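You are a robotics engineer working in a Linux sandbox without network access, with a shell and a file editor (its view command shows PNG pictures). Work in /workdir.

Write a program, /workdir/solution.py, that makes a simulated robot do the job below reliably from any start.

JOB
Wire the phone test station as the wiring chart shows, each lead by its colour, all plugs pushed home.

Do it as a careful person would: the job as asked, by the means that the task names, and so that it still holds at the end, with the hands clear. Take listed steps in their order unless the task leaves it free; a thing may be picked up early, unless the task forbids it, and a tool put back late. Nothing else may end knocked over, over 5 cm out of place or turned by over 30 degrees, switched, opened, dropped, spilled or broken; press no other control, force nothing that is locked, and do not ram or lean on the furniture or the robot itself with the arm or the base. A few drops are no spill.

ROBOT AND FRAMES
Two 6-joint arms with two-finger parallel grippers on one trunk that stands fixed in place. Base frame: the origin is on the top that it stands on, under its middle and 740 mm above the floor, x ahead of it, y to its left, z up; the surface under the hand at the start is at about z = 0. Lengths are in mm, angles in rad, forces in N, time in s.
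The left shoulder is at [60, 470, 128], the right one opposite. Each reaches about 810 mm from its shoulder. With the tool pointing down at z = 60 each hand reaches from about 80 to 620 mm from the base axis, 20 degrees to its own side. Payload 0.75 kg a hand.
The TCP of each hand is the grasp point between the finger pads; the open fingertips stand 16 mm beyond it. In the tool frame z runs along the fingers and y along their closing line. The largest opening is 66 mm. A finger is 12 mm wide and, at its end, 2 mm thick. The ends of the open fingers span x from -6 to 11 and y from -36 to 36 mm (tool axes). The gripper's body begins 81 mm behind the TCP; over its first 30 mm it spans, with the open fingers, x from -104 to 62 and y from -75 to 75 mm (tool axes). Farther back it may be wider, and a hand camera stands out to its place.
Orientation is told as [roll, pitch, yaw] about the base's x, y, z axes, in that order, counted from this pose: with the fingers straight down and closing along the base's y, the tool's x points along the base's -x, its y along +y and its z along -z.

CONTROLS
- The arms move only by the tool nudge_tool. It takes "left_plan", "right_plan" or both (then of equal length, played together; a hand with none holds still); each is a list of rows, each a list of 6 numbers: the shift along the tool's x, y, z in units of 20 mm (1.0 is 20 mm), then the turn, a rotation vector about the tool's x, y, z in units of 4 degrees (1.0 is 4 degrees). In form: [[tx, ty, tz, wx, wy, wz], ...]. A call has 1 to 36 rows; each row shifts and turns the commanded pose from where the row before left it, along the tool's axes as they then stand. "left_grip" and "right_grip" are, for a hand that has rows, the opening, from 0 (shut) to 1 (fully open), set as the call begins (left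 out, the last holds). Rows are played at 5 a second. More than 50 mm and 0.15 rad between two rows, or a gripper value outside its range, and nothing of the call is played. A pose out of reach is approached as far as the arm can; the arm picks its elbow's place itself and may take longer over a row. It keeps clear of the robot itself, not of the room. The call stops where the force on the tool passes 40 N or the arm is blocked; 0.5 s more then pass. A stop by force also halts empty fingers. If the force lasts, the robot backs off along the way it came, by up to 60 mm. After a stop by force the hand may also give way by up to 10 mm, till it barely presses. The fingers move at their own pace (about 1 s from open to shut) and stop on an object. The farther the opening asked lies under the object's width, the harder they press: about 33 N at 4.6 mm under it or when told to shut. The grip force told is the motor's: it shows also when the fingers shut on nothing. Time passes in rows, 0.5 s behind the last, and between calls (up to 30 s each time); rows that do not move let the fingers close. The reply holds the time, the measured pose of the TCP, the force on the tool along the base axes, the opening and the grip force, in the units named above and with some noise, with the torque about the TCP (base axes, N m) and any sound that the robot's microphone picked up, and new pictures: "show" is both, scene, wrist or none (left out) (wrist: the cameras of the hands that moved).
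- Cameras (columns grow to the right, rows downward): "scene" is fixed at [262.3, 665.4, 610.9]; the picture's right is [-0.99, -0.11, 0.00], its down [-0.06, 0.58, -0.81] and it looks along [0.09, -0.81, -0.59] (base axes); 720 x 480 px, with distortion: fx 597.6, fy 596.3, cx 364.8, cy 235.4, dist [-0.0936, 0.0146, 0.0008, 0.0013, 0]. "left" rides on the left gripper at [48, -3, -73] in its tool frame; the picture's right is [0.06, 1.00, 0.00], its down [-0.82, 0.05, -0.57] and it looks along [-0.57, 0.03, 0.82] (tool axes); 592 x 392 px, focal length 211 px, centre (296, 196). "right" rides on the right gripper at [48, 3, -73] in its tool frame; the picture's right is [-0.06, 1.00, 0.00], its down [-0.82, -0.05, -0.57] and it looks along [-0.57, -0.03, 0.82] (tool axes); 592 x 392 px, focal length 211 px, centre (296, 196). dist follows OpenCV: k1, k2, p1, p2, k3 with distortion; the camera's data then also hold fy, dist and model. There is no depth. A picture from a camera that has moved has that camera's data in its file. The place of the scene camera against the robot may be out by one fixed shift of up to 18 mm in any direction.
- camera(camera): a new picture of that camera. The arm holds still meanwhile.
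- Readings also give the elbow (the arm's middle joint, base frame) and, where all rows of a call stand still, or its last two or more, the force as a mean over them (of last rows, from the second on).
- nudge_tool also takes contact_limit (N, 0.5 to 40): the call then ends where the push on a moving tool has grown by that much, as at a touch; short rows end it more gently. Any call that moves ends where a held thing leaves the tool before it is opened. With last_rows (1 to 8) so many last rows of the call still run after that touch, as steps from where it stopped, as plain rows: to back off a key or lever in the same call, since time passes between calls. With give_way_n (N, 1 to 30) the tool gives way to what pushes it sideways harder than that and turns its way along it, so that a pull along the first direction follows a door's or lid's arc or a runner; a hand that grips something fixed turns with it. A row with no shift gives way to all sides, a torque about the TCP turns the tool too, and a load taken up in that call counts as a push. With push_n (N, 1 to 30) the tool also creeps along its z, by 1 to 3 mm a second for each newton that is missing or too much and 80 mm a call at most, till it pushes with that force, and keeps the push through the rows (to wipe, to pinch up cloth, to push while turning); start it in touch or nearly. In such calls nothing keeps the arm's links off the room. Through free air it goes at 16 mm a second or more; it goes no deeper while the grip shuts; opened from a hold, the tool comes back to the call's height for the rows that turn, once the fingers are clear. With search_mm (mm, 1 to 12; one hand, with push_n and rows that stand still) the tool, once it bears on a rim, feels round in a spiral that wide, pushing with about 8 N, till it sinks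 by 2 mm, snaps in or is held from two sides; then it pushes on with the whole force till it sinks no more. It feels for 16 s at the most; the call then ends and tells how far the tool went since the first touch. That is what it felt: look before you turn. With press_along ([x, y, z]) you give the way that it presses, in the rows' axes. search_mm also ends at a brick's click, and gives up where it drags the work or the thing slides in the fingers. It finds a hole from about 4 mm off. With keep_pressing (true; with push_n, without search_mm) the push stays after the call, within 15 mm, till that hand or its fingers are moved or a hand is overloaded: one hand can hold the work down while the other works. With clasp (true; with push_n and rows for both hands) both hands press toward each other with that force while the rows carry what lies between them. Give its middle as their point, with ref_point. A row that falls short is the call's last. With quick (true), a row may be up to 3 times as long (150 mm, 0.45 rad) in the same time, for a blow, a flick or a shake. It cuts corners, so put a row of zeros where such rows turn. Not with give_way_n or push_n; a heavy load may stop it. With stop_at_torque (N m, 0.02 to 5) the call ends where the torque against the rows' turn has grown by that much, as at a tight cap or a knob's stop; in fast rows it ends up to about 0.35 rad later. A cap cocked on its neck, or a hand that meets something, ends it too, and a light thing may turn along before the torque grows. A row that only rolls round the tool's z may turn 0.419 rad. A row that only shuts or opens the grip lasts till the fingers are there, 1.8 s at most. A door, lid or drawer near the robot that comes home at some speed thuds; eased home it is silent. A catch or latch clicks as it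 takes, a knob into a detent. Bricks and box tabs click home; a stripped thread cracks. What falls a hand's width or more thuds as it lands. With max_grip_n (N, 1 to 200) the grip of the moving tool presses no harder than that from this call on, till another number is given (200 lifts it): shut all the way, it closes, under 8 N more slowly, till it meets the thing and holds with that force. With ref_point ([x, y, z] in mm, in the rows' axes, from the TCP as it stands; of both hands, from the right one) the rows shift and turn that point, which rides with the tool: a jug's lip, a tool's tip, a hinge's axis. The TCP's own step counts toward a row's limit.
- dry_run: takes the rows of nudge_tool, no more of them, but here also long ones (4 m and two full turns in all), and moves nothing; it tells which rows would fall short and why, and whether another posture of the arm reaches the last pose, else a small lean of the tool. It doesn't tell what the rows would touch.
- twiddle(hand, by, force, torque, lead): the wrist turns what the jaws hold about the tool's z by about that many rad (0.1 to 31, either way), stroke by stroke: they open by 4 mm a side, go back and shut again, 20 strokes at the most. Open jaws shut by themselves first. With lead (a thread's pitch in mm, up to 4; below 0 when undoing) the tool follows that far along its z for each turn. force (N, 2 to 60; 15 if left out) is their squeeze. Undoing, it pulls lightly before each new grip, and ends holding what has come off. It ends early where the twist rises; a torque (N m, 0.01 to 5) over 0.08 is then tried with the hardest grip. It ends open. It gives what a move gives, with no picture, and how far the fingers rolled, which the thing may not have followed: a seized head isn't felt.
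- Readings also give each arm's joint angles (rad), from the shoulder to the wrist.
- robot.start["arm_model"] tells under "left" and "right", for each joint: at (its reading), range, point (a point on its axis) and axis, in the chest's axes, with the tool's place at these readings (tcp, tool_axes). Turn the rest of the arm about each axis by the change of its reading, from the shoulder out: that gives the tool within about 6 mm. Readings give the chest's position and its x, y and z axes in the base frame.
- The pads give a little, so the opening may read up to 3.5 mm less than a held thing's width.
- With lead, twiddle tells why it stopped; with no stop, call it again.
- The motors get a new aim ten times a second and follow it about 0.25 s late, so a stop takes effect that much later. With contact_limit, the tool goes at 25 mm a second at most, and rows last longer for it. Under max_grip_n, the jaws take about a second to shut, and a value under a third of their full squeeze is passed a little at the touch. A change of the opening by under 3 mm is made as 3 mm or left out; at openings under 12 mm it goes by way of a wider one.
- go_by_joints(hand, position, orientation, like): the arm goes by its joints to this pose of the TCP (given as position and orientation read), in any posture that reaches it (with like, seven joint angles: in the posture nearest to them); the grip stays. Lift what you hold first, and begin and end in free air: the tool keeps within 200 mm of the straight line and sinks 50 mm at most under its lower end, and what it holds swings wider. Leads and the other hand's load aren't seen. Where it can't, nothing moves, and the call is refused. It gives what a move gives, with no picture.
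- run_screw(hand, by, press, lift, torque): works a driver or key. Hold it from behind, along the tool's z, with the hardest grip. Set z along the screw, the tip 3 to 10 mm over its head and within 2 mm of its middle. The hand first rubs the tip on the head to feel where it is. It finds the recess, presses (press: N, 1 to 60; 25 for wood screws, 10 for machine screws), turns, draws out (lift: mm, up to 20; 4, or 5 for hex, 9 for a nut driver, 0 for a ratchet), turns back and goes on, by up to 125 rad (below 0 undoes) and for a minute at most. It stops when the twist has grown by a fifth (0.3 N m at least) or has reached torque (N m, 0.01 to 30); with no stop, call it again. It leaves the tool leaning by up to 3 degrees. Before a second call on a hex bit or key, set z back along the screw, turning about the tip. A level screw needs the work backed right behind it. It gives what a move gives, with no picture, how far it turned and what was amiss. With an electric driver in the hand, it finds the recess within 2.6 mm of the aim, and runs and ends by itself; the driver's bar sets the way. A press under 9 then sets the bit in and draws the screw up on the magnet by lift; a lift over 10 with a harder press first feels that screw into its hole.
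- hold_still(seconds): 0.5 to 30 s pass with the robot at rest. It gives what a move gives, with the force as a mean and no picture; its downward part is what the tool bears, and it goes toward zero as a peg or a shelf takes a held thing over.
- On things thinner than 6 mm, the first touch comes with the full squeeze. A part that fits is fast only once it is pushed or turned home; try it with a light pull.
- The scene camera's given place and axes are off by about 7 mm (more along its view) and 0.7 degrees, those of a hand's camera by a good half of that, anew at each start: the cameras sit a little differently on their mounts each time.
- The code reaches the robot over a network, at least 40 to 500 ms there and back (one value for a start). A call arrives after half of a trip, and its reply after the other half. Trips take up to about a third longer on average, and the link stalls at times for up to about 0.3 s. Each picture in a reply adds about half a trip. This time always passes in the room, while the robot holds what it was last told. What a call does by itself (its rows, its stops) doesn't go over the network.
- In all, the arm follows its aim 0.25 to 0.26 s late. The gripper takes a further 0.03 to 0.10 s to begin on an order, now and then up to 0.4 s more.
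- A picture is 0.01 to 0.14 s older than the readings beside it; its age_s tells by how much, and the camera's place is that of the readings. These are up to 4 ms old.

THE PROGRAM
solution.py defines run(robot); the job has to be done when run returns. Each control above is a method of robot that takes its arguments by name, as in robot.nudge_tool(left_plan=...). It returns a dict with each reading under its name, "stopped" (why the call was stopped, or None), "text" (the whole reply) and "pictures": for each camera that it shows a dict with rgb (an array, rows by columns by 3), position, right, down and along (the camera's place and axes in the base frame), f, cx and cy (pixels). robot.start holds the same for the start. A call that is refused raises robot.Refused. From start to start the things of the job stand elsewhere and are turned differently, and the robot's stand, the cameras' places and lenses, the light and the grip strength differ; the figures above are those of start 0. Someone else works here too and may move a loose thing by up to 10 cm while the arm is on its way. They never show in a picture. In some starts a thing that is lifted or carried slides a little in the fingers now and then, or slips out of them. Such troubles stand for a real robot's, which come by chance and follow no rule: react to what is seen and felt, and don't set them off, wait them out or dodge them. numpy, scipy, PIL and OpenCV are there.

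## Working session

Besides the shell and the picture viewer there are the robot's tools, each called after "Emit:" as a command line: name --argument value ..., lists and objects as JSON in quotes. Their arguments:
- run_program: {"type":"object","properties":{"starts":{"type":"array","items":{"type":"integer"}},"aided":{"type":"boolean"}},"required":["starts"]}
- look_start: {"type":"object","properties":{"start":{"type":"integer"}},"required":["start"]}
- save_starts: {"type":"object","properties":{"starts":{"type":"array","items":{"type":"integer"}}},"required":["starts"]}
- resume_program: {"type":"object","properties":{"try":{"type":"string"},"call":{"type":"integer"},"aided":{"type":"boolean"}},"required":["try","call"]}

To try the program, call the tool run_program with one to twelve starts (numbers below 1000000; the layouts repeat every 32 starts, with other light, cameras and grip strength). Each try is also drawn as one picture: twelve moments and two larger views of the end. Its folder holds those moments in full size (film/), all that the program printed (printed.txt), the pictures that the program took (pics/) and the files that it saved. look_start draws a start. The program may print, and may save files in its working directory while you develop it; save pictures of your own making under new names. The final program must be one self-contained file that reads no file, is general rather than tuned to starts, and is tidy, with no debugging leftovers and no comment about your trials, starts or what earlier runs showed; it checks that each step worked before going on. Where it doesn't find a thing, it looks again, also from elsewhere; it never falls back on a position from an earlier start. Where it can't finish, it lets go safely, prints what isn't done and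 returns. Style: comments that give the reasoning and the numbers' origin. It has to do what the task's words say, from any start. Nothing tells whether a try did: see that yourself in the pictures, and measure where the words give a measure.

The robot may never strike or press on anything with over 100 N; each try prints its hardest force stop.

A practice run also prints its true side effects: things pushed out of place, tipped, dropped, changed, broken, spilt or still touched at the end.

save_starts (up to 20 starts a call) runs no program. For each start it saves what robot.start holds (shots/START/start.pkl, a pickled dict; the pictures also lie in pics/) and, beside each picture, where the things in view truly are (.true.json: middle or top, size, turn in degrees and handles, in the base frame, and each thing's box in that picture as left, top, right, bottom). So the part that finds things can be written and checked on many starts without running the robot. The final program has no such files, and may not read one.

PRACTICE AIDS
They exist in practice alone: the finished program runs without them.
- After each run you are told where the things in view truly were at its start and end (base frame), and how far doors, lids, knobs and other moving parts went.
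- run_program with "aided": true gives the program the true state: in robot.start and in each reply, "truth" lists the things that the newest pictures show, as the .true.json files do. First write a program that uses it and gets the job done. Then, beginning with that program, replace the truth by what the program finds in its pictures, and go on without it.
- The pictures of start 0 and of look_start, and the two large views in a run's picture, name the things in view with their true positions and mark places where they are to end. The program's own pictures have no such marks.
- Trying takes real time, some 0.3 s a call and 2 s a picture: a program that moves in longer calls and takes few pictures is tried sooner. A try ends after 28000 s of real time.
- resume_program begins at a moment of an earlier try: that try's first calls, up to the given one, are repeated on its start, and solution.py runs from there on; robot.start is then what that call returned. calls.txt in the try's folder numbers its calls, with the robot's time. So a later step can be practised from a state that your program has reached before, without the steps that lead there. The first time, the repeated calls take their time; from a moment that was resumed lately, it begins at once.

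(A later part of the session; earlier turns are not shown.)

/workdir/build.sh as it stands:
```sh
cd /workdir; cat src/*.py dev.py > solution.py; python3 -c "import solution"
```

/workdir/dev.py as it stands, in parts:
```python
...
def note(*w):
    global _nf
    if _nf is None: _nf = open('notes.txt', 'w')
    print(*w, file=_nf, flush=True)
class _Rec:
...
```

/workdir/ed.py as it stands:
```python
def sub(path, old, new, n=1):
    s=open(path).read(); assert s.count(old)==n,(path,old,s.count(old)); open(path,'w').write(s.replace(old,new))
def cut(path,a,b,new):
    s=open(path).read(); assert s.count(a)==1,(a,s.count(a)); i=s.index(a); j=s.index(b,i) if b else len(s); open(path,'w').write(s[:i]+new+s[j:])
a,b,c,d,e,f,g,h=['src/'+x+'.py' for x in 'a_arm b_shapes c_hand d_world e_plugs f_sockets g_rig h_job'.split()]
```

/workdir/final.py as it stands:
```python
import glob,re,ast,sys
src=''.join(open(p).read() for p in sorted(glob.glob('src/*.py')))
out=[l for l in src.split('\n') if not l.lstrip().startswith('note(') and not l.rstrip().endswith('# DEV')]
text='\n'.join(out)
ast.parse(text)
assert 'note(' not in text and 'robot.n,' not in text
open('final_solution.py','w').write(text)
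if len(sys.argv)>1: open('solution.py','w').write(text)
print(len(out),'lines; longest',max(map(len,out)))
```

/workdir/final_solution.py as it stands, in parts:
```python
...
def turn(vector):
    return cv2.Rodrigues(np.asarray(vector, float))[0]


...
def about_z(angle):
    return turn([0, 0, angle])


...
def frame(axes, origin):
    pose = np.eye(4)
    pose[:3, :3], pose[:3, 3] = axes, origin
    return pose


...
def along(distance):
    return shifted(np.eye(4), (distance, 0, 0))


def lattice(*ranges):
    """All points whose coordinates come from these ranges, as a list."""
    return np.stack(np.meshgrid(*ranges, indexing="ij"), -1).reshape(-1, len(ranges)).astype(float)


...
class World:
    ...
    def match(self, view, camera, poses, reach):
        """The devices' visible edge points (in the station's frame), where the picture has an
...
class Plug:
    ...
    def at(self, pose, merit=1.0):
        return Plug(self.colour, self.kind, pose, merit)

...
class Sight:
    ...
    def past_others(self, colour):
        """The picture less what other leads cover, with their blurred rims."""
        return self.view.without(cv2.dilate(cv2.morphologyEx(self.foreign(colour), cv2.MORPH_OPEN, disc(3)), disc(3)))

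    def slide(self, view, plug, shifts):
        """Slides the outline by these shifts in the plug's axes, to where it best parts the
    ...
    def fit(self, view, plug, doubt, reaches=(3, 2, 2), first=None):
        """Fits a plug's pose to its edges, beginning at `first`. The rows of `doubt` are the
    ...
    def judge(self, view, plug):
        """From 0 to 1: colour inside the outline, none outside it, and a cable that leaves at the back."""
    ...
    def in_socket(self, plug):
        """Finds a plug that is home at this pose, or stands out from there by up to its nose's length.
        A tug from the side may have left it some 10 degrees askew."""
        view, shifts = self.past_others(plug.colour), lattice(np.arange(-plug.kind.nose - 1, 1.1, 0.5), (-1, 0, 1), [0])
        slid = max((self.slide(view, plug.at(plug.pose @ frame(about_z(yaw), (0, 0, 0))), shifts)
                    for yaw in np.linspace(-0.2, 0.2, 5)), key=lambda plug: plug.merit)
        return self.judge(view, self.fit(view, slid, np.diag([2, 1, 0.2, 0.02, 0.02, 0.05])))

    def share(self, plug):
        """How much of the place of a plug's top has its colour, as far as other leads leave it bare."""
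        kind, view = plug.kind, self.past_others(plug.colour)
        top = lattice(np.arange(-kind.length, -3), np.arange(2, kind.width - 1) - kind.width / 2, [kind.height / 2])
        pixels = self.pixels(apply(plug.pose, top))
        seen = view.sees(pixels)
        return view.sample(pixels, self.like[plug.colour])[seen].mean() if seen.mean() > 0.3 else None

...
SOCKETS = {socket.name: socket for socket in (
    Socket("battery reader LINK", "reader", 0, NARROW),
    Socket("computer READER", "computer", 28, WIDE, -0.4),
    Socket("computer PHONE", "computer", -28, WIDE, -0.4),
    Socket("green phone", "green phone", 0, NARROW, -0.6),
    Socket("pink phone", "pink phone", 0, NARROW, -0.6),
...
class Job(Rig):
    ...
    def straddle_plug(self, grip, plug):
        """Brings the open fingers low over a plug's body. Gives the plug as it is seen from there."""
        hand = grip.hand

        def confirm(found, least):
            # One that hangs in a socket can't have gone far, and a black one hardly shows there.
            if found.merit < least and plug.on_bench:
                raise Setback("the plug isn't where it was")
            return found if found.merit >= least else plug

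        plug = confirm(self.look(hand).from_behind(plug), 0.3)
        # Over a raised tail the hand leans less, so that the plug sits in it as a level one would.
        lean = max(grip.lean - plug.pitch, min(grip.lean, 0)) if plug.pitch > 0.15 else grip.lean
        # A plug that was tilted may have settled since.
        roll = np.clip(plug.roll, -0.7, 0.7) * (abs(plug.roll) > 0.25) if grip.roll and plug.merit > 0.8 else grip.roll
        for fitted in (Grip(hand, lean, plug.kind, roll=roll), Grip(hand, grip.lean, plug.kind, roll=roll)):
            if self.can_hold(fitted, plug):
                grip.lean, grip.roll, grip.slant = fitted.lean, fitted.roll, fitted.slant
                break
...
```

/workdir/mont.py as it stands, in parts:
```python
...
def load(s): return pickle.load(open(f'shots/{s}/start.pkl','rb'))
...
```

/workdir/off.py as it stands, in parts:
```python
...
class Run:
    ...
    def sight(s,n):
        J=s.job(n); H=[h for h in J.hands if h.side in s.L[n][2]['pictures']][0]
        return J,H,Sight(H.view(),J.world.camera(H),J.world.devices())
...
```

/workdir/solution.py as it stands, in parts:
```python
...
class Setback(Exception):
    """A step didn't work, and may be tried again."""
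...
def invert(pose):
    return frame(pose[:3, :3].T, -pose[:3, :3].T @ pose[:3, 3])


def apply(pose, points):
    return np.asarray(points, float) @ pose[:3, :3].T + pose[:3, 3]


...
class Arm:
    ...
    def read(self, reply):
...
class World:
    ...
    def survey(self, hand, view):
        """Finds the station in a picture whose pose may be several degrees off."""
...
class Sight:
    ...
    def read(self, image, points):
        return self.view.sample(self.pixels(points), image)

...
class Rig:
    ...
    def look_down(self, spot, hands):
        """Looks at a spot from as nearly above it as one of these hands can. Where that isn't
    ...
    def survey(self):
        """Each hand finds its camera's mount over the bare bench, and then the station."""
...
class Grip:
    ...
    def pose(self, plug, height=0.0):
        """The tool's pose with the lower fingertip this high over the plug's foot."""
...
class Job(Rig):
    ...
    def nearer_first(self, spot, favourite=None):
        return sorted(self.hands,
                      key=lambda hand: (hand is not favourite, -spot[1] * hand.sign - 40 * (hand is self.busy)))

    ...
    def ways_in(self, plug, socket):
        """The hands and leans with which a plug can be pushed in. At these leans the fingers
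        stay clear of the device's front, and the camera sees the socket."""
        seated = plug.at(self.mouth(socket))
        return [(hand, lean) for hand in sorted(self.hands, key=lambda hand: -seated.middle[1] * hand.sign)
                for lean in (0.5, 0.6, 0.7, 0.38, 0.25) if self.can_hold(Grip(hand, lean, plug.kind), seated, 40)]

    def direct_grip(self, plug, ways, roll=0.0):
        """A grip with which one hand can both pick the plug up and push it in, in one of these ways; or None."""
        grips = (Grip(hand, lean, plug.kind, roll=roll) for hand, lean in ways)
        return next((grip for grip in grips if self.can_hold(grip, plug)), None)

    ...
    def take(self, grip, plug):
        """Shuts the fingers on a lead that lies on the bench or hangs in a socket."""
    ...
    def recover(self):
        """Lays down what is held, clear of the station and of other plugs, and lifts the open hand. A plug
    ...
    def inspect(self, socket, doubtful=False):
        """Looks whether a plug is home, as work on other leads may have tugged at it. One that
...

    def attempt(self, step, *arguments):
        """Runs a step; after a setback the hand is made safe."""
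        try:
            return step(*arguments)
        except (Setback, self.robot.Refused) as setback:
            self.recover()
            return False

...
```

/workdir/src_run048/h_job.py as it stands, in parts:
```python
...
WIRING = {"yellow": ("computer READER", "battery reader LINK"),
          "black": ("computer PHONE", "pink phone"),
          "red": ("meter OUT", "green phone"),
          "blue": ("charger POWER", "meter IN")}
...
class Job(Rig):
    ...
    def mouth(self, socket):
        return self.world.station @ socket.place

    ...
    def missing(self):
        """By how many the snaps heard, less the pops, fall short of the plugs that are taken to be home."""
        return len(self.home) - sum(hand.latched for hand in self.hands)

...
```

```bash
cd /workdir && python3 - <<'E'
from ed import *
sub(e,'''    def share(self, plug):''','''    def dangling(self, plug):
        """Finds a plug that has been pulled from its seat at this pose, and hangs on by the tip of its nose.
        Its cable lets it droop by 45 degrees at most."""
        view, shifts = self.past_others(plug.colour), lattice((-1, 0, 1, 2), np.arange(-2, 2.1), [0])
        poses = [plug.pose @ frame(about_z(yaw) @ turn(-Y * droop), -Z) @ along(-plug.kind.nose)
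                 for yaw, droop in lattice(np.linspace(-0.6, 0.6, 13), (0.2, 0.35, 0.5, 0.65, 0.8))]
        slid = max((self.slide(view, plug.at(pose), shifts) for pose in poses), key=lambda plug: plug.merit)
        return self.judge(view, self.fit(view, slid, np.diag([1, 1, 0.5, 0.1, 0.05, 0.05])))

    def share(self, plug):''')
E
sed -n 870,903p src/h_job.py
cat > dg.py <<'E'
from off import *
import sys,re
from multiprocessing import Pool
COL={n:c for c in WIRING for n in WIRING[c]}
def one(d):
    r,s=int(d.split('runs/')[1][:3]),int(d.split('start')[1]); out=[]; R=None
    for l in open(d+'/notes.txt'):
        m=re.match(r'inspect (\d+) (.*?) (\d\.\d+) ',l)
        if m and float(m.group(3))<0.8:
            R=R or Run(r,s); n=int(m.group(1))
            if n not in R.S: continue
            J,H,S=R.sight(n); sock=SOCKETS[m.group(2)]; seated=Plug(COL[sock.name],sock.kind,J.mouth(sock))
            a,b=S.in_socket(seated),S.dangling(seated)
            t=[t for t in R.L[n][2].get('truth',[]) if t['name']==f'{sock.kind.name} {COL[sock.name]} plug']
            out.append((r,s,n,sock.name,round(a.merit,2),round(b.merit,2),round(np.degrees(b.heading)),round(np.degrees(b.pitch)),J.missing(),t and (t[0]['centre'],t[0].get('turn'))))
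    return out
if __name__=='__main__':
    ds=[d for r in map(int,sys.argv[1:]) for d in glob.glob(f'/workdir/runs/{r:03d}_start*')]
    A=[x for o in Pool(2).map(one,ds) for x in o]
    print(len(A), 'diff pct',np.percentile([x[5]-x[4] for x in A],[10,50,90,97]))
    for x in A:
        if x[5]>x[4]-0.03: print(*x)
E
time python3 dg.py 30 31 37 38 43 44 45 46 47 48
```

```text
        return len(self.home) - sum(hand.latched for hand in self.hands)

    def inspect(self, socket, doubtful=False):
        """Looks whether a plug is home, as work on other leads may have tugged at it. One that
        stands out, or never snapped, is pushed again. Tells whether all was well."""
        plugs, shares = [], []
        for shift in ((0, 0, 0), (-25, 25, 0), (-25, -25, 0)):
            spot = apply(self.mouth(socket), -12 * X)
            sight = self.look_down(spot + shift, self.nearer_first(spot))
            if sight is None:
                continue
            seated = Plug(self.home[socket], socket.kind, self.mouth(socket))
            plug = sight.in_socket(seated)
            plugs.append(plug.at(invert(seated.pose) @ plug.pose, plug.merit))
            shares.append(sight.share(seated))
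            note("inspect", self.robot.n, socket.name, round(plug.merit, 2), round(-plugs[-1].pose[0, 3], 1), round(np.degrees(plug.heading)), sight.share(seated), self.world.fit)
            if plug.merit > 0.65:
                break
        if not plugs:
            raise Setback("no hand can look at the socket")
        plug, wary = max(plugs, key=lambda plug: plug.merit), self.missing() > 0
        # A black plug hardly shows before a dark device, but it fills over 0.95 of its place; shadow fills up to 0.8.
        if plug.merit < 0.4 and any(share is not None and share < (0.88 if wary else 0.6) for share in shares):
            del self.home[socket]
            return False
        # A plug that is home shows its body 0 to 1.3 mm before the mouth, and up to 1.7 where its tail hangs.
        if wary:
            doubtful |= plug.merit < 0.6 or plug.pose[0, 3] < -1.3
        if not doubtful and (plug.merit < 0.4 or plug.pose[0, 3] > -1.7 and abs(plug.heading) < 0.09):
            return True
        self.push_again(plug.at(self.mouth(socket) @ plug.pose), socket)
        return False

    def push_again(self, plug, socket):
503 diff pct [-0.42 -0.24 -0.05  0.  ]
30 53 293 pink phone 0.24 0.24 8 -46 0 ([429.0, -50.0, 40.0], None)
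30 53 294 pink phone 0.45 0.48 -11 -46 0 ([429.0, -50.0, 40.0], None)
31 76 383 computer PHONE 0.19 0.18 -5 -29 0 ([430.0, 42.0, 40.0], None)
37 102 273 pink phone 0.41 0.4 -1 -37 0 ([379.0, 0.0, 40.0], None)
37 101 335 pink phone 0.32 0.33 -3 -29 0 ([429.0, -50.0, 39.0], None)
37 101 336 pink phone 0.24 0.22 1 -37 0 ([429.0, -50.0, 39.0], None)
38 183 402 charger POWER 0.0 0.0 -35 -11 0 ([265.0, -240.0, 8.0], None)
38 183 403 charger POWER 0.0 0.0 -35 -11 0 ([265.0, -240.0, 8.0], None)
38 183 404 charger POWER 0.0 0.0 -35 -11 0 ([265.0, -240.0, 8.0], None)
38 183 474 green phone 0.0 0.0 -35 -11 0 ([106.0, -208.0, 7.0], None)
38 183 475 green phone 0.0 0.0 -35 -11 0 ([106.0, -208.0, 7.0], None)
38 183 476 green phone 0.0 0.0 -35 -11 0 ([106.0, -208.0, 7.0], None)
43 216 429 pink phone 0.08 0.06 -1 -46 0 ([470.0, 180.0, 66.0], None)
43 216 430 pink phone 0.07 0.07 8 -47 0 ([470.0, 180.0, 66.0], None)
43 216 510 pink phone 0.08 0.07 8 -47 0 ([470.0, 180.0, 66.0], None)
43 216 587 pink phone 0.07 0.07 7 -47 0 ([470.0, 180.0, 66.0], None)
43 216 666 pink phone 0.1 0.08 -1 -46 0 ([470.0, 180.0, 66.0], None)
43 216 667 pink phone 0.07 0.07 12 -47 0 ([470.0, 180.0, 66.0], None)
43 216 680 charger POWER 0.0 0.0 16 -46 0 ([430.0, -265.0, 40.0], None)
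43 216 681 charger POWER 0.0 0.0 -23 -11 0 ([430.0, -265.0, 40.0], None)
43 216 748 pink phone 0.07 0.07 12 -47 0 ([470.0, 180.0, 66.0], None)
43 216 761 charger POWER 0.0 0.0 25 -47 0 ([430.0, -265.0, 40.0], None)
43 216 762 charger POWER 0.0 0.0 -28 -11 0 ([430.0, -265.0, 40.0], None)
43 204 492 computer PHONE 0.23 0.22 -11 -46 0 ([429.0, 42.0, 40.0], None)
44 248 496 pink phone 0.06 0.06 10 -46 1 ([315.0, -153.0, 8.0], None)
44 248 497 pink phone 0.06 0.06 8 -46 1 ([315.0, -153.0, 8.0], None)
44 248 498 pink phone 0.05 0.05 -9 -46 0 ([315.0, -153.0, 8.0], None)
45 248 371 pink phone 0.41 0.39 0 -29 0 ([429.0, -50.0, 40.0], None)
46 310 369 pink phone 0.0 0.0 -34 -11 1 ([212.0, 89.0, 10.0], None)
46 310 370 pink phone 0.02 0.02 -21 -37 1 ([212.0, 89.0, 10.0], None)
46 310 371 pink phone 0.02 0.02 -15 -46 0 ([212.0, 89.0, 10.0], None)
46 310 535 computer PHONE 0.3 0.28 3 -12 1 ([280.0, 192.0, 40.0], None)
46 310 536 computer PHONE 0.23 0.27 5 -12 1 ([280.0, 192.0, 40.0], None)
46 310 537 computer PHONE 0.25 0.25 1 -12 1 ([280.0, 192.0, 40.0], None)
47 396 344 computer PHONE 0.19 0.21 -4 -29 0 ([430.0, 42.0, 40.0], None)
real	0m48.652s
user	1m13.113s
sys	0m4.274s
```

Emit:
save_starts --starts '[867709]'

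```text
shots/867709: start.pkl, pics/000_scene.true.json, pics/000_right.true.json, pics/000_left.true.json
```

```bash
cd /workdir && python3 - <<'E'
from ed import *
cut(h,'''    def inspect(self, socket, doubtful=False):''','''        # A black plug hardly shows before''','''    def inspect(self, socket, doubtful=False):
        """Looks whether a plug is home, as work on other leads may have tugged at it. One that
        stands out, or never snapped, is pushed again. Tells whether all was well."""
        plugs, shares, wary = [], [], self.missing() > 0
        for shift in ((0, 0, 0), (-25, 25, 0), (-25, -25, 0)):
            spot = apply(self.mouth(socket), -12 * X)
            sight = self.look_down(spot + shift, self.nearer_first(spot))
            if sight is None:
                continue
            seated = Plug(self.home[socket], socket.kind, self.mouth(socket))
            plug = sight.in_socket(seated)
            plugs.append(plug.at(invert(seated.pose) @ plug.pose, plug.merit))
            shares.append(sight.share(seated))
            note("inspect", self.robot.n, socket.name, round(plug.merit, 2), round(-plugs[-1].pose[0, 3], 1), round(np.degrees(plug.heading)), sight.share(seated), self.world.fit)
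            loose = sight.dangling(seated) if wary else None
            note("   dangling", round(loose.merit, 2), loose.middle, round(np.degrees(loose.heading)), round(np.degrees(loose.pitch))) if loose else 0
            if loose and loose.merit > max(0.5, plug.merit + 0.1):
                self.pull_out(loose, socket)
                return False
            if plug.merit > 0.65:
                break
        if not plugs:
            raise Setback("no hand can look at the socket")
        plug = max(plugs, key=lambda plug: plug.merit)
''')
sub(h,'''    def attempt(self, step, *arguments):''','''    def pull_out(self, plug, socket):
        """A plug that dangles can't be set straight in the socket. It is laid on the bench, to be taken anew."""
        grip = self.direct_grip(plug, self.ways_in(plug, socket))
        if grip is None:
            raise Setback("no hand can take the plug in its socket")
        self.take(grip, plug)
        del self.home[socket]
        self.recover()

    def attempt(self, step, *arguments):''')
E
cat > xd.py <<'E'

def run(robot):
    s0 = _pk.load(open('/workdir/shots/867709/start.pkl', 'rb'))
    now = robot.start
    rec = _Rec(robot); rec.start = s0
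    job = Job(rec)
    for H in job.hands[::-1]:
        o = rec.go_by_joints(hand=H.side, position=s0[H.side + '_position'], orientation=s0[H.side + '_orientation'], like=s0[H.side + '_joint angles'])
        H.read(o)
    job.survey()
    job.home = {SOCKETS[n]: c for c in WIRING for n in WIRING[c]}
    job.hands[0].latched = 7
    job.survey = lambda: True
    job.sort_out = lambda: list(WIRING)
    try: job.run()
    except _Enough: pass
E
cat src/*.py dev.py xd.py > solution.py
```

```text
(no output)
```

Emit:
resume_program --try "049_start867709" --call 386 --aided true

```text
start 867709: the program ran to its end; ended at 931 s after 62 calls; force stops 0; side effects: none; picture: runs/051_start867709/film.png
truly, at the start (base frame, mm): yellow test lead middle [118.0, 81.0, 2.0]; wide yellow plug middle [235.0, 114.0, 5.0], turned -94.0 degrees; narrow yellow plug middle [232.0, 44.0, 4.0], turned -91.0 degrees; black test lead middle [131.0, 165.0, 2.0]; wide black plug middle [237.0, 224.0, 5.0], turned -77.0 degrees; narrow black plug middle [252.0, 156.0, 4.0], turned -79.0 degrees; red test lead middle [101.0, -133.0, 2.0]; wide red plug middle [201.0, -60.0, 5.0], turned -71.0 degrees; narrow red plug middle [219.0, -128.0, 4.0], turned -73.0 degrees; blue test lead middle [143.0, -58.0, 3.0]; wide blue plug middle [256.0, -16.0, 5.0], turned -85.0 degrees; narrow blue plug middle [261.0, -85.0, 4.0], turned -85.0 degrees; wiring chart middle [535.0, -21.0, 162.0], turned -93.0 degrees
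truly, at the end (base frame, mm): yellow test lead middle [226.0, 242.0, 22.0]; wide yellow plug middle [330.0, 198.0, 40.0], turned -90.0 degrees; narrow yellow plug middle [329.0, 285.0, 40.0], turned -90.0 degrees; black test lead middle [224.0, 45.0, 19.0]; wide black plug middle [330.0, 142.0, 40.0], turned -90.0 degrees; narrow black plug middle [329.0, -50.0, 40.0], turned -90.0 degrees; red test lead middle [244.0, -48.0, 24.0]; wide red plug middle [330.0, -141.0, 40.0], turned -91.0 degrees; narrow red plug middle [329.0, 50.0, 40.0], turned -90.0 degrees; blue test lead middle [229.0, -245.0, 19.0]; wide blue plug middle [330.0, -265.0, 40.0], turned -92.0 degrees; narrow blue plug middle [329.0, -189.0, 40.0], turned -90.0 degrees; yellow cloth middle [282.0, 623.0, 25.0], its own corners [[323.0, 511.0, 3.0], [307.0, 619.0, 11.0], [169.0, 698.0, 3.0], [367.0, 687.0, 3.0]], 27% lying open
home 8 calls 62
```

```bash
cd /workdir && grep -vE "^\s+(saw|down|nose|push|load|wiggle)" runs/051_start867709/notes.txt | cut -c1-170
```

```text
inspect 8 battery reader LINK 0.76 0.7 1 1.0 (110, 120)
   dangling 0.54 [319.9 287.4  35.9] 1 -11
inspect 9 computer READER 0.95 0.9 1 0.9999753 (101, 123)
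   dangling 0.42 [318.7 201.   35.1] 1 -12
inspect 10 computer PHONE 0.68 0.8 1 0.8930423 (100, 133)
   dangling 0.45 [321.  144.7  32.6] 1 -19
inspect 11 green phone 0.98 1.1 1 1.0 (136, 190)
   dangling 0.67 [328.1  52.8  32.2] 2 -28
inspect 13 pink phone 0.84 0.4 0 0.87424314 (136, 169)
   dangling 0.55 [328.4 -48.   29.5] 0 -37
inspect 14 meter OUT 0.97 0.8 -1 0.998446 (117, 139)
   dangling 0.51 [ 324.8 -138.7   33.3] -1 -20
inspect 15 meter IN 0.27 0.3 12 0.58672565 (115, 130)
   dangling 0.81 [ 324.3 -193.4   32.1] 24 -20
   hover 16 0.65 [2.5 1.4 0.  3.  1.4 2.4] (183, 236)
   hover 19 0.71 [-1.6 -0.7  1.6  3.4  1.8  1.4] (78, 113)
   shut 22 11.5 [-1.1  0.8 -2. ] [0.2 0.5 0.7]
inspect 28 charger POWER 0.89 0.8 -1 0.9931099 (78, 91)
   look 29 right [ 233. -187.] (113, 131)
29 blue meter IN [ 283. -189.] 49 merit 0.83 crossed 0 ('right', 0.38, 0.0) 
   pull 6
   hover 30 0.94 [ 0.3  0.8 -0.   0.8  1.8 -0.3] (181, 263)
   hover 33 0.96 [-0.5  0.1  0.2  0.6  2.1 -0.1] (54, 89)
   shut 37 11.5 [ 0.5 -0.1  0.6] [0.8 0.3 1.3]
   free 38 169 0.0
   held 39 1.0 [ 0.2 -0.1 -0.1  0.   1.8  0.3]
   socket 40 0.88 (49, 64) None
   socket 41 0.8 (56, 69) None
   peck (0, 0)
   press 49 snap [ 7.4  0.2 -0.5] [ 0.4 -0.1 -2. ] 
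inspect 53 battery reader LINK 0.78 0.6 1 1.0 (122, 133)
inspect 54 computer READER 0.96 1.0 0 0.99997365 (102, 133)
inspect 55 computer PHONE 0.69 0.8 1 0.94552094 (96, 129)
inspect 56 green phone 0.93 1.0 1 1.0 (138, 193)
inspect 58 pink phone 0.83 0.6 0 0.748794 (140, 169)
inspect 59 meter OUT 0.94 0.9 -1 0.9989457 (117, 142)
inspect 60 meter IN 0.86 1.0 1 1.0 (117, 134)
inspect 61 charger POWER 0.87 0.9 -1 0.9931599 (71, 90)
```

```bash
cd /workdir && python3 - <<'E'
from ed import *
sub(h,'''        hand = grip.hand
        self.take(grip, plug)
        self.held = None        # whatever happens, it is to be left in the socket
''','''        hand = grip.hand
        try:
            self.take(grip, plug)
        except Setback:
            if hand.opening < 1:
                del self.home[socket]       # the fingers have shut on nothing, so it only looked seated
            raise
        self.held = None        # whatever happens, it is to be left in the socket
''')
E
sh build.sh; python3 final.py; cp -r src src_run051
```

```text
2215 lines; longest 120
```

Emit:
run_program --starts '[524159,859955,848953,837716,296417,20912,747738,680158,740882,4324,39452,484815]' --aided true

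```text
start 524159: the program ran to its end; ended at 645 s after 303 calls; force stops 0; side effects: none; picture: runs/052_start524159/film.png
truly, at the start (base frame, mm): yellow test lead middle [173.0, 52.0, 2.0]; wide yellow plug middle [294.0, 67.0, 5.0], turned -100.0 degrees; narrow yellow plug middle [281.0, -2.0, 4.0], turned -100.0 degrees; black test lead middle [173.0, 151.0, 2.0]; wide black plug middle [287.0, 195.0, 5.0], turned -86.0 degrees; narrow black plug middle [291.0, 125.0, 4.0], turned -86.0 degrees; red test lead middle [87.0, -132.0, 3.0]; wide red plug middle [203.0, -99.0, 5.0], turned -91.0 degrees; narrow red plug middle [202.0, -169.0, 4.0], turned -91.0 degrees; blue test lead middle [183.0, -98.0, 10.0]; wide blue plug middle [270.0, -46.0, 5.0], turned -64.0 degrees; narrow blue plug middle [300.0, -109.0, 4.0], turned -64.0 degrees; wiring chart middle [605.0, 54.0, 162.0], turned -87.0 degrees
truly, at the end (base frame, mm): yellow test lead middle [277.0, 180.0, 21.0]; wide yellow plug middle [380.0, 148.0, 40.0], turned -90.0 degrees; narrow yellow plug middle [379.0, 235.0, 40.0], turned -90.0 degrees; black test lead middle [274.0, -4.0, 19.0]; wide black plug middle [380.0, 92.0, 40.0], turned -90.0 degrees; narrow black plug middle [379.0, -100.0, 39.0], turned -91.0 degrees; red test lead middle [289.0, -104.0, 30.0]; wide red plug middle [380.0, -191.0, 39.0], turned -90.0 degrees; narrow red plug middle [379.0, -1.0, 40.0], turned -87.0 degrees; blue test lead middle [290.0, -261.0, 29.0]; wide blue plug middle [380.0, -315.0, 40.0], turned -90.0 degrees; narrow blue plug middle [379.0, -239.0, 40.0], turned -90.0 degrees; yellow cloth middle [332.0, 573.0, 25.0], its own corners [[373.0, 461.0, 3.0],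 [357.0, 569.0, 11.0], [219.0, 648.0, 3.0], [417.0, 637.0, 3.0]], 27% lying open
home 8 calls 303

start 859955: the program ran to its end; ended at 615 s after 287 calls; force stops 0; side effects: none; picture: runs/052_start859955/film.png
truly, at the start (base frame, mm): yellow test lead middle [180.0, 145.0, 2.0]; wide yellow plug middle [299.0, 121.0, 5.0], turned -118.0 degrees; narrow yellow plug middle [265.0, 60.0, 4.0], turned -118.0 degrees; black test lead middle [190.0, 298.0, 2.0]; wide black plug middle [311.0, 304.0, 5.0], turned -104.0 degrees; narrow black plug middle [293.0, 236.0, 4.0], turned -104.0 degrees; red test lead middle [125.0, -124.0, 2.0]; wide red plug middle [246.0, -115.0, 5.0], turned -102.0 degrees; narrow red plug middle [230.0, -183.0, 4.0], turned -102.0 degrees; blue test lead middle [135.0, 27.0, 2.0]; wide blue plug middle [256.0, 14.0, 5.0], turned -113.0 degrees; narrow blue plug middle [227.0, -50.0, 4.0], turned -113.0 degrees; wiring chart middle [594.0, 91.0, 162.0], turned -95.0 degrees
truly, at the end (base frame, mm): yellow test lead middle [276.0, 244.0, 22.0]; wide yellow plug middle [380.0, 198.0, 40.0], turned -91.0 degrees; narrow yellow plug middle [379.0, 285.0, 40.0], turned -90.0 degrees; black test lead middle [274.0, 46.0, 19.0]; wide black plug middle [380.0, 142.0, 39.0], turned -90.0 degrees; narrow black plug middle [379.0, -50.0, 40.0], turned -90.0 degrees; red test lead middle [289.0, -48.0, 32.0]; wide red plug middle [380.0, -141.0, 40.0], turned -90.0 degrees; narrow red plug middle [379.0, 50.0, 40.0], turned -90.0 degrees; blue test lead middle [275.0, -226.0, 21.0]; wide blue plug middle [381.0, -265.0, 40.0], turned -90.0 degrees; narrow blue plug middle [379.0, -189.0, 40.0], turned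 -90.0 degrees; yellow cloth middle [331.0, 623.0, 25.0], its own corners [[373.0, 511.0, 3.0], [357.0, 619.0, 11.0], [219.0, 698.0, 3.0], [417.0, 687.0, 3.0]], 27% lying open
home 8 calls 287

start 848953: the program ran to its end; ended at 809 s after 346 calls; force stops 0; side effects: none; picture: runs/052_start848953/film.png
truly, at the start (base frame, mm): yellow test lead middle [145.0, 1.0, 2.0]; wide yellow plug middle [231.0, 87.0, 5.0], turned -62.0 degrees; narrow yellow plug middle [263.0, 25.0, 4.0], turned -62.0 degrees; black test lead middle [172.0, 160.0, 2.0]; wide black plug middle [255.0, 250.0, 5.0], turned -59.0 degrees; narrow black plug middle [289.0, 189.0, 4.0], turned -59.0 degrees; red test lead middle [56.0, -102.0, 2.0]; wide red plug middle [178.0, -100.0, 5.0], turned -106.0 degrees; narrow red plug middle [157.0, -167.0, 4.0], turned -106.0 degrees; blue test lead middle [168.0, -135.0, 5.0]; wide blue plug middle [268.0, -74.0, 5.0], turned -72.0 degrees; narrow blue plug middle [289.0, -141.0, 4.0], turned -72.0 degrees; wiring chart middle [551.0, -91.0, 162.0], turned -95.0 degrees
truly, at the end (base frame, mm): yellow test lead middle [227.0, 181.0, 22.0]; wide yellow plug middle [330.0, 148.0, 40.0], turned -90.0 degrees; narrow yellow plug middle [329.0, 235.0, 40.0], turned -89.0 degrees; black test lead middle [224.0, -3.0, 19.0]; wide black plug middle [330.0, 92.0, 40.0], turned -90.0 degrees; narrow black plug middle [329.0, -100.0, 40.0], turned -90.0 degrees; red test lead middle [245.0, -97.0, 25.0]; wide red plug middle [330.0, -191.0, 40.0], turned -91.0 degrees; narrow red plug middle [329.0, 0.0, 41.0], turned -90.0 degrees; blue test lead middle [229.0, -279.0, 21.0]; wide blue plug middle [330.0,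 -315.0, 40.0], turned -90.0 degrees; narrow blue plug middle [329.0, -239.0, 40.0], turned -90.0 degrees; yellow cloth middle [282.0, 573.0, 25.0], its own corners [[323.0, 461.0, 3.0], [307.0, 569.0, 11.0], [169.0, 648.0, 3.0], [367.0, 637.0, 3.0]], 27% lying open; wiring chart middle [551.0, -91.0, 162.0], turned -95.0 degrees
home 8 calls 346

start 837716: the program ran to its end; ended at 737 s after 305 calls; force stops 0; side effects: none; picture: runs/052_start837716/film.png
truly, at the start (base frame, mm): yellow test lead middle [206.0, 92.0, 3.0]; wide yellow plug middle [343.0, 103.0, 5.0], turned -99.0 degrees; narrow yellow plug middle [292.0, 29.0, 4.0], turned -95.0 degrees; black test lead middle [227.0, 288.0, 2.0]; wide black plug middle [342.0, 248.0, 5.0], turned -126.0 degrees; narrow black plug middle [300.0, 192.0, 4.0], turned -126.0 degrees; red test lead middle [193.0, -129.0, 2.0]; wide red plug middle [313.0, -108.0, 5.0], turned -97.0 degrees; narrow red plug middle [303.0, -177.0, 4.0], turned -97.0 degrees; blue test lead middle [155.0, 26.0, 2.0]; wide blue plug middle [268.0, 72.0, 5.0], turned -88.0 degrees; narrow blue plug middle [273.0, 1.0, 4.0], turned -85.0 degrees; wiring chart middle [662.0, 83.0, 162.0], turned -88.0 degrees
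truly, at the end (base frame, mm): yellow test lead middle [328.0, 230.0, 20.0]; wide yellow plug middle [430.0, 198.0, 40.0], turned -90.0 degrees; narrow yellow plug middle [429.0, 285.0, 40.0], turned -89.0 degrees; black test lead middle [324.0, 45.0, 20.0]; wide black plug middle [430.0, 142.0, 39.0], turned -90.0 degrees; narrow black plug middle [429.0, -50.0, 40.0], turned -91.0 degrees; red test lead middle [346.0, -48.0, 23.0]; wide red plug middle [430.0, -141.0, 40.0], turned -91.0 degrees; narrow red plug middle [429.0, 50.0, 40.0], turned -89.0 degrees; blue test lead middle [325.0, -228.0, 20.0]
home 8 calls 305

start 296417: the program ran to its end; ended at 681 s after 301 calls; force stops 0; side effects: none; picture: runs/052_start296417/film.png
truly, at the start (base frame, mm): yellow test lead middle [123.0, 101.0, 2.0]; wide yellow plug middle [241.0, 129.0, 5.0], turned -93.0 degrees; narrow yellow plug middle [236.0, 60.0, 4.0], turned -93.0 degrees; black test lead middle [149.0, 303.0, 2.0]; wide black plug middle [270.0, 299.0, 5.0], turned -108.0 degrees; narrow black plug middle [247.0, 233.0, 4.0], turned -108.0 degrees; red test lead middle [130.0, -253.0, 2.0]; wide red plug middle [225.0, -178.0, 5.0], turned -69.0 degrees; narrow red plug middle [249.0, -244.0, 4.0], turned -69.0 degrees; blue test lead middle [178.0, -152.0, 2.0]; wide blue plug middle [268.0, -75.0, 5.0], turned -61.0 degrees; narrow blue plug middle [301.0, -138.0, 4.0], turned -61.0 degrees; wiring chart middle [542.0, 12.0, 162.0], turned -95.0 degrees
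truly, at the end (base frame, mm): yellow test lead middle [225.0, 243.0, 22.0]; wide yellow plug middle [330.0, 198.0, 40.0], turned -91.0 degrees; narrow yellow plug middle [329.0, 285.0, 41.0], turned -90.0 degrees; black test lead middle [224.0, 45.0, 20.0]; wide black plug middle [330.0, 142.0, 41.0], turned -90.0 degrees; narrow black plug middle [329.0, -50.0, 40.0], turned -90.0 degrees; red test lead middle [244.0, -47.0, 26.0]; wide red plug middle [330.0, -140.0, 40.0], turned -92.0 degrees; narrow red plug middle [329.0, 50.0, 41.0], turned -90.0 degrees; blue test lead middle [225.0, -223.0, 22.0]; wide blue plug middle [330.0, -265.0, 40.0], turned -90.0 degrees; narrow blue plug middle [329.0, -189.0, 40.0], turned -90.0 degrees; yellow cloth middle [281.0, 623.0, 25.0], its own corners [[323.0, 511.0, 3.0], [307.0, 619.0, 11.0], [169.0, 698.0, 3.0], [367.0, 687.0, 3.0]], 27% lying open
home 8 calls 301

start 20912: the program ran to its end; ended at 593 s after 279 calls; force stops 0; side effects: none; picture: runs/052_start20912/film.png
truly, at the start (base frame, mm): yellow test lead middle [130.0, 68.0, 2.0]; wide yellow plug middle [241.0, 117.0, 5.0], turned -83.0 degrees; narrow yellow plug middle [249.0, 48.0, 4.0], turned -83.0 degrees; black test lead middle [117.0, 224.0, 2.0]; wide black plug middle [234.0, 255.0, 5.0], turned -92.0 degrees; narrow black plug middle [230.0, 185.0, 4.0], turned -92.0 degrees; red test lead middle [169.0, -247.0, 2.0]; wide red plug middle [269.0, -178.0, 5.0], turned -72.0 degrees; narrow red plug middle [290.0, -245.0, 4.0], turned -72.0 degrees; blue test lead middle [126.0, -98.0, 2.0]; wide blue plug middle [205.0, -6.0, 5.0], turned -58.0 degrees; narrow blue plug middle [241.0, -66.0, 4.0],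 turned -58.0 degrees; wiring chart middle [572.0, 30.0, 162.0], turned -92.0 degrees
truly, at the end (base frame, mm): yellow test lead middle [225.0, 242.0, 22.0]; wide yellow plug middle [330.0, 198.0, 40.0], turned -90.0 degrees; narrow yellow plug middle [329.0, 285.0, 40.0], turned -90.0 degrees; black test lead middle [224.0, 45.0, 19.0]; wide black plug middle [330.0, 142.0, 40.0], turned -90.0 degrees; narrow black plug middle [329.0, -50.0, 40.0], turned -90.0 degrees; red test lead middle [244.0, -49.0, 24.0]; wide red plug middle [330.0, -141.0, 40.0], turned -90.0 degrees; narrow red plug middle [329.0, 50.0, 40.0], turned -89.0 degrees; blue test lead middle [225.0, -222.0, 20.0]; wide blue plug middle [330.0, -265.0, 39.0], turned -91.0 degrees; narrow blue plug middle [329.0, -189.0, 40.0], turned -90.0 degrees
home 8 calls 279

start 747738: the program ran to its end; ended at 932 s after 418 calls; force stops 0; side effects: none; picture: runs/052_start747738/film.png
truly, at the start (base frame, mm): yellow test lead middle [246.0, 4.0, 2.0]; wide yellow plug middle [333.0, 58.0, 5.0], turned -53.0 degrees; narrow yellow plug middle [374.0, 1.0, 4.0], turned -53.0 degrees; black test lead middle [217.0, 254.0, 2.0]; wide black plug middle [335.0, 225.0, 5.0], turned -121.0 degrees; narrow black plug middle [298.0, 165.0, 4.0], turned -121.0 degrees; red test lead middle [209.0, -231.0, 2.0]; wide red plug middle [327.0, -202.0, 5.0], turned -93.0 degrees; narrow red plug middle [322.0, -272.0, 4.0], turned -93.0 degrees; blue test lead middle [173.0, -58.0, 2.0]; wide blue plug middle [295.0, -62.0, 5.0], turned -109.0 degrees; narrow blue plug middle [271.0, -128.0, 4.0], turned -109.0 degrees; wiring chart middle [609.0, -51.0, 162.0], turned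 -87.0 degrees
truly, at the end (base frame, mm): yellow test lead middle [285.0, 166.0, 22.0]; wide yellow plug middle [380.0, 148.0, 40.0], turned -89.0 degrees; narrow yellow plug middle [379.0, 235.0, 40.0], turned -90.0 degrees; black test lead middle [274.0, -4.0, 20.0]; wide black plug middle [380.0, 92.0, 40.0], turned -90.0 degrees; narrow black plug middle [379.0, -100.0, 40.0], turned -90.0 degrees; red test lead middle [294.0, -98.0, 26.0]; wide red plug middle [380.0, -191.0, 40.0], turned -90.0 degrees; narrow red plug middle [379.0, 0.0, 40.0], turned -90.0 degrees; blue test lead middle [276.0, -268.0, 21.0]; wide blue plug middle [380.0, -315.0, 40.0], turned -90.0 degrees; narrow blue plug middle [379.0, -239.0, 40.0], turned -90.0 degrees; yellow cloth middle [332.0, 573.0, 25.0], its own corners [[373.0, 461.0, 3.0], [357.0, 569.0, 11.0], [219.0, 648.0, 3.0], [417.0, 637.0, 3.0]], 27% lying open
home 8 calls 418

start 680158: the program ran to its end; ended at 898 s after 379 calls; force stops 0; side effects: none; picture: runs/052_start680158/film.png
truly, at the start (base frame, mm): yellow test lead middle [183.0, 109.0, 2.0]; wide yellow plug middle [305.0, 110.0, 5.0], turned -107.0 degrees; narrow yellow plug middle [284.0, 43.0, 4.0], turned -107.0 degrees; black test lead middle [186.0, 266.0, 3.0]; wide black plug middle [304.0, 241.0, 5.0], turned -121.0 degrees; narrow black plug middle [268.0, 181.0, 4.0], turned -121.0 degrees; red test lead middle [131.0, -161.0, 3.0]; wide red plug middle [232.0, -94.0, 5.0], turned -73.0 degrees; narrow red plug middle [251.0, -161.0, 4.0], turned -73.0 degrees; blue test lead middle [191.0, -97.0, 2.0]; wide blue plug middle [288.0, -24.0, 5.0], turned -70.0 degrees; narrow blue plug middle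 [311.0, -90.0, 4.0], turned -70.0 degrees; wiring chart middle [619.0, -10.0, 162.0], turned -92.0 degrees
truly, at the end (base frame, mm): yellow test lead middle [277.0, 183.0, 21.0]; wide yellow plug middle [380.0, 148.0, 40.0], turned -91.0 degrees; narrow yellow plug middle [379.0, 235.0, 41.0], turned -90.0 degrees; black test lead middle [274.0, -7.0, 20.0]; wide black plug middle [380.0, 92.0, 40.0], turned -90.0 degrees; narrow black plug middle [379.0, -100.0, 40.0], turned -90.0 degrees; red test lead middle [296.0, -96.0, 22.0]; wide red plug middle [380.0, -191.0, 40.0], turned -91.0 degrees; narrow red plug middle [379.0, 0.0, 40.0], turned -89.0 degrees; blue test lead middle [275.0, -283.0, 20.0]; wide blue plug middle [380.0, -315.0, 39.0], turned -90.0 degrees; narrow blue plug middle [379.0, -239.0, 40.0], turned -90.0 degrees; yellow cloth middle [331.0, 573.0, 25.0], its own corners [[373.0, 461.0, 3.0], [357.0, 569.0, 11.0], [219.0, 648.0, 3.0], [417.0, 637.0, 3.0]], 27% lying open
home 8 calls 379

start 740882: the program ran to its end; ended at 720 s after 346 calls; force stops 0; side effects: none; picture: runs/052_start740882/film.png
truly, at the start (base frame, mm): yellow test lead middle [295.0, 113.0, 2.0]; wide yellow plug middle [415.0, 92.0, 5.0], turned -117.0 degrees; narrow yellow plug middle [382.0, 30.0, 4.0], turned -116.0 degrees; black test lead middle [251.0, 235.0, 2.0]; wide black plug middle [373.0, 237.0, 5.0], turned -106.0 degrees; narrow black plug middle [353.0, 170.0, 4.0], turned -106.0 degrees; red test lead middle [205.0, -159.0, 2.0]; wide red plug middle [322.0, -127.0, 5.0], turned -91.0 degrees; narrow red plug middle [319.0, -197.0, 4.0], turned -91.0 degrees; blue test lead middle [164.0, 53.0, 3.0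]; wide blue plug middle [277.0, 101.0, 5.0], turned -84.0 degrees; narrow blue plug middle [282.0, 28.0, 4.0], turned -85.0 degrees; wiring chart middle [666.0, -16.0, 162.0], turned -92.0 degrees; yellow cloth middle [382.0, 623.0, 25.0], its own corners [[423.0, 511.0, 3.0], [407.0, 619.0, 11.0], [269.0, 698.0, 3.0], [467.0, 687.0, 3.0]], 27% lying open
truly, at the end (base frame, mm): yellow test lead middle [326.0, 238.0, 21.0]; wide yellow plug middle [430.0, 198.0, 40.0], turned -91.0 degrees; narrow yellow plug middle [429.0, 285.0, 39.0], turned -90.0 degrees; black test lead middle [324.0, 46.0, 18.0]; wide black plug middle [430.0, 142.0, 40.0], turned -90.0 degrees; narrow black plug middle [429.0, -50.0, 40.0], turned -91.0 degrees; red test lead middle [347.0, -41.0, 31.0]; wide red plug middle [430.0, -141.0, 40.0], turned -91.0 degrees; narrow red plug middle [429.0, 50.0, 41.0], turned -90.0 degrees; blue test lead middle [325.0, -226.0, 19.0]; wide blue plug middle [430.0, -265.0, 39.0], turned -91.0 degrees; narrow blue plug middle [429.0, -189.0, 39.0], turned -90.0 degrees; yellow cloth middle [382.0, 623.0, 25.0], its own corners [[423.0, 511.0, 3.0], [407.0, 619.0, 11.0], [269.0, 698.0, 3.0], [467.0, 687.0, 3.0]], 27% lying open
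home 8 calls 346

start 4324: the program ran to its end; ended at 705 s after 301 calls; force stops 0; side effects: none; picture: runs/052_start4324/film.png
truly, at the start (base frame, mm): yellow test lead middle [147.0, 99.0, 2.0]; wide yellow plug middle [266.0, 124.0, 5.0], turned -95.0 degrees; narrow yellow plug middle [258.0, 55.0, 4.0], turned -95.0 degrees; black test lead middle [173.0, 273.0, 2.0]; wide black plug middle [287.0, 316.0, 5.0], turned -86.0 degrees; narrow black plug middle [290.0, 246.0, 4.0], turned -86.0 degrees; red test lead middle [168.0, -203.0, 2.0]; wide red plug middle [285.0, -171.0, 5.0], turned -92.0 degrees; narrow red plug middle [282.0, -241.0, 4.0], turned -92.0 degrees; blue test lead middle [78.0, 83.0, 3.0]; wide blue plug middle [199.0, 82.0, 5.0], turned -108.0 degrees; narrow blue plug middle [177.0, 14.0, 4.0], turned -105.0 degrees; wiring chart middle [575.0, 80.0, 162.0], turned -92.0 degrees
truly, at the end (base frame, mm): yellow test lead middle [225.0, 241.0, 21.0]; wide yellow plug middle [330.0, 198.0, 40.0], turned -90.0 degrees; narrow yellow plug middle [329.0, 285.0, 40.0], turned -90.0 degrees; black test lead middle [224.0, 46.0, 19.0]; wide black plug middle [330.0, 142.0, 40.0], turned -90.0 degrees; narrow black plug middle [329.0, -50.0, 40.0], turned -90.0 degrees; red test lead middle [244.0, -49.0, 23.0]; wide red plug middle [330.0, -141.0, 40.0], turned -90.0 degrees; narrow red plug middle [329.0, 50.0, 39.0], turned -90.0 degrees; blue test lead middle [226.0, -220.0, 22.0]; wide blue plug middle [330.0, -265.0, 40.0], turned -90.0 degrees; narrow blue plug middle [329.0, -189.0, 40.0], turned -90.0 degrees; yellow cloth middle [281.0, 623.0, 25.0], its own corners [[323.0, 511.0, 3.0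], [307.0, 619.0, 11.0], [169.0, 698.0, 3.0], [367.0, 687.0, 3.0]], 27% lying open
home 8 calls 301

start 39452: the program ran to its end; ended at 641 s after 315 calls; force stops 0; side effects: none; picture: runs/052_start39452/film.png
truly, at the start (base frame, mm): yellow test lead middle [203.0, 24.0, 2.0]; wide yellow plug middle [314.0, 58.0, 5.0], turned -82.0 degrees; narrow yellow plug middle [322.0, -11.0, 4.0], turned -82.0 degrees; black test lead middle [189.0, 231.0, 2.0]; wide black plug middle [310.0, 228.0, 5.0], turned -108.0 degrees; narrow black plug middle [287.0, 162.0, 4.0], turned -108.0 degrees; red test lead middle [181.0, -276.0, 2.0]; wide red plug middle [262.0, -185.0, 5.0], turned -59.0 degrees; narrow red plug middle [298.0, -246.0, 4.0], turned -59.0 degrees; blue test lead middle [108.0, -83.0, 2.0]; wide blue plug middle [212.0, -21.0, 5.0], turned -76.0 degrees; narrow blue plug middle [228.0, -89.0, 4.0], turned -76.0 degrees; wiring chart middle [614.0, 32.0, 162.0], turned -90.0 degrees
truly, at the end (base frame, mm): yellow test lead middle [275.0, 191.0, 20.0]; wide yellow plug middle [380.0, 148.0, 40.0], turned -90.0 degrees; narrow yellow plug middle [379.0, 235.0, 40.0], turned -90.0 degrees; black test lead middle [274.0, -4.0, 21.0]; wide black plug middle [380.0, 92.0, 40.0], turned -90.0 degrees; narrow black plug middle [379.0, -100.0, 40.0], turned -90.0 degrees; red test lead middle [294.0, -98.0, 25.0]; wide red plug middle [380.0, -191.0, 40.0], turned -90.0 degrees; narrow red plug middle [379.0, 0.0, 40.0], turned -90.0 degrees; blue test lead middle [275.0, -271.0, 22.0]; wide blue plug middle [381.0, -315.0, 40.0], turned -91.0 degrees; narrow blue plug middle [379.0, -239.0, 40.0], turned -90.0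 degrees; yellow cloth middle [331.0, 573.0, 25.0], its own corners [[373.0, 461.0, 3.0], [357.0, 569.0, 11.0], [219.0, 648.0, 3.0], [417.0, 637.0, 3.0]], 27% lying open
home 8 calls 315

start 484815: the program ran to its end; ended at 753 s after 356 calls; force stops 0; side effects: none; picture: runs/052_start484815/film.png
truly, at the start (base frame, mm): yellow test lead middle [70.0, 112.0, 2.0]; wide yellow plug middle [192.0, 107.0, 5.0], turned -109.0 degrees; narrow yellow plug middle [168.0, 41.0, 4.0], turned -109.0 degrees; black test lead middle [136.0, 254.0, 2.0]; wide black plug middle [235.0, 325.0, 5.0], turned -71.0 degrees; narrow black plug middle [256.0, 259.0, 4.0], turned -71.0 degrees; red test lead middle [11.0, -122.0, 3.0]; wide red plug middle [131.0, -118.0, 5.0], turned -106.0 degrees; narrow red plug middle [114.0, -190.0, 4.0], turned -106.0 degrees; blue test lead middle [111.0, -113.0, 2.0]; wide blue plug middle [203.0, -35.0, 5.0], turned -71.0 degrees; narrow blue plug middle [232.0, -100.0, 4.0], turned -67.0 degrees; wiring chart middle [516.0, -37.0, 162.0], turned -92.0 degrees
truly, at the end (base frame, mm): yellow test lead middle [182.0, 223.0, 24.0]; wide yellow plug middle [280.0, 198.0, 41.0], turned -90.0 degrees; narrow yellow plug middle [279.0, 285.0, 40.0], turned -90.0 degrees; black test lead middle [174.0, 46.0, 19.0]; wide black plug middle [280.0, 142.0, 40.0], turned -90.0 degrees; narrow black plug middle [279.0, -50.0, 40.0], turned -90.0 degrees; red test lead middle [195.0, -46.0, 24.0]; wide red plug middle [280.0, -141.0, 40.0], turned -90.0 degrees; narrow red plug middle [279.0, 50.0, 40.0], turned -89.0 degrees; blue test lead middle [175.0, -232.0, 22.0]; wide blue plug middle [280.0, -265.0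, 40.0], turned -90.0 degrees; narrow blue plug middle [279.0, -189.0, 40.0], turned -90.0 degrees; yellow cloth middle [232.0, 623.0, 25.0], its own corners [[273.0, 511.0, 3.0], [257.0, 619.0, 11.0], [119.0, 698.0, 3.0], [317.0, 687.0, 3.0]], 27% lying open
home 8 calls 356
```

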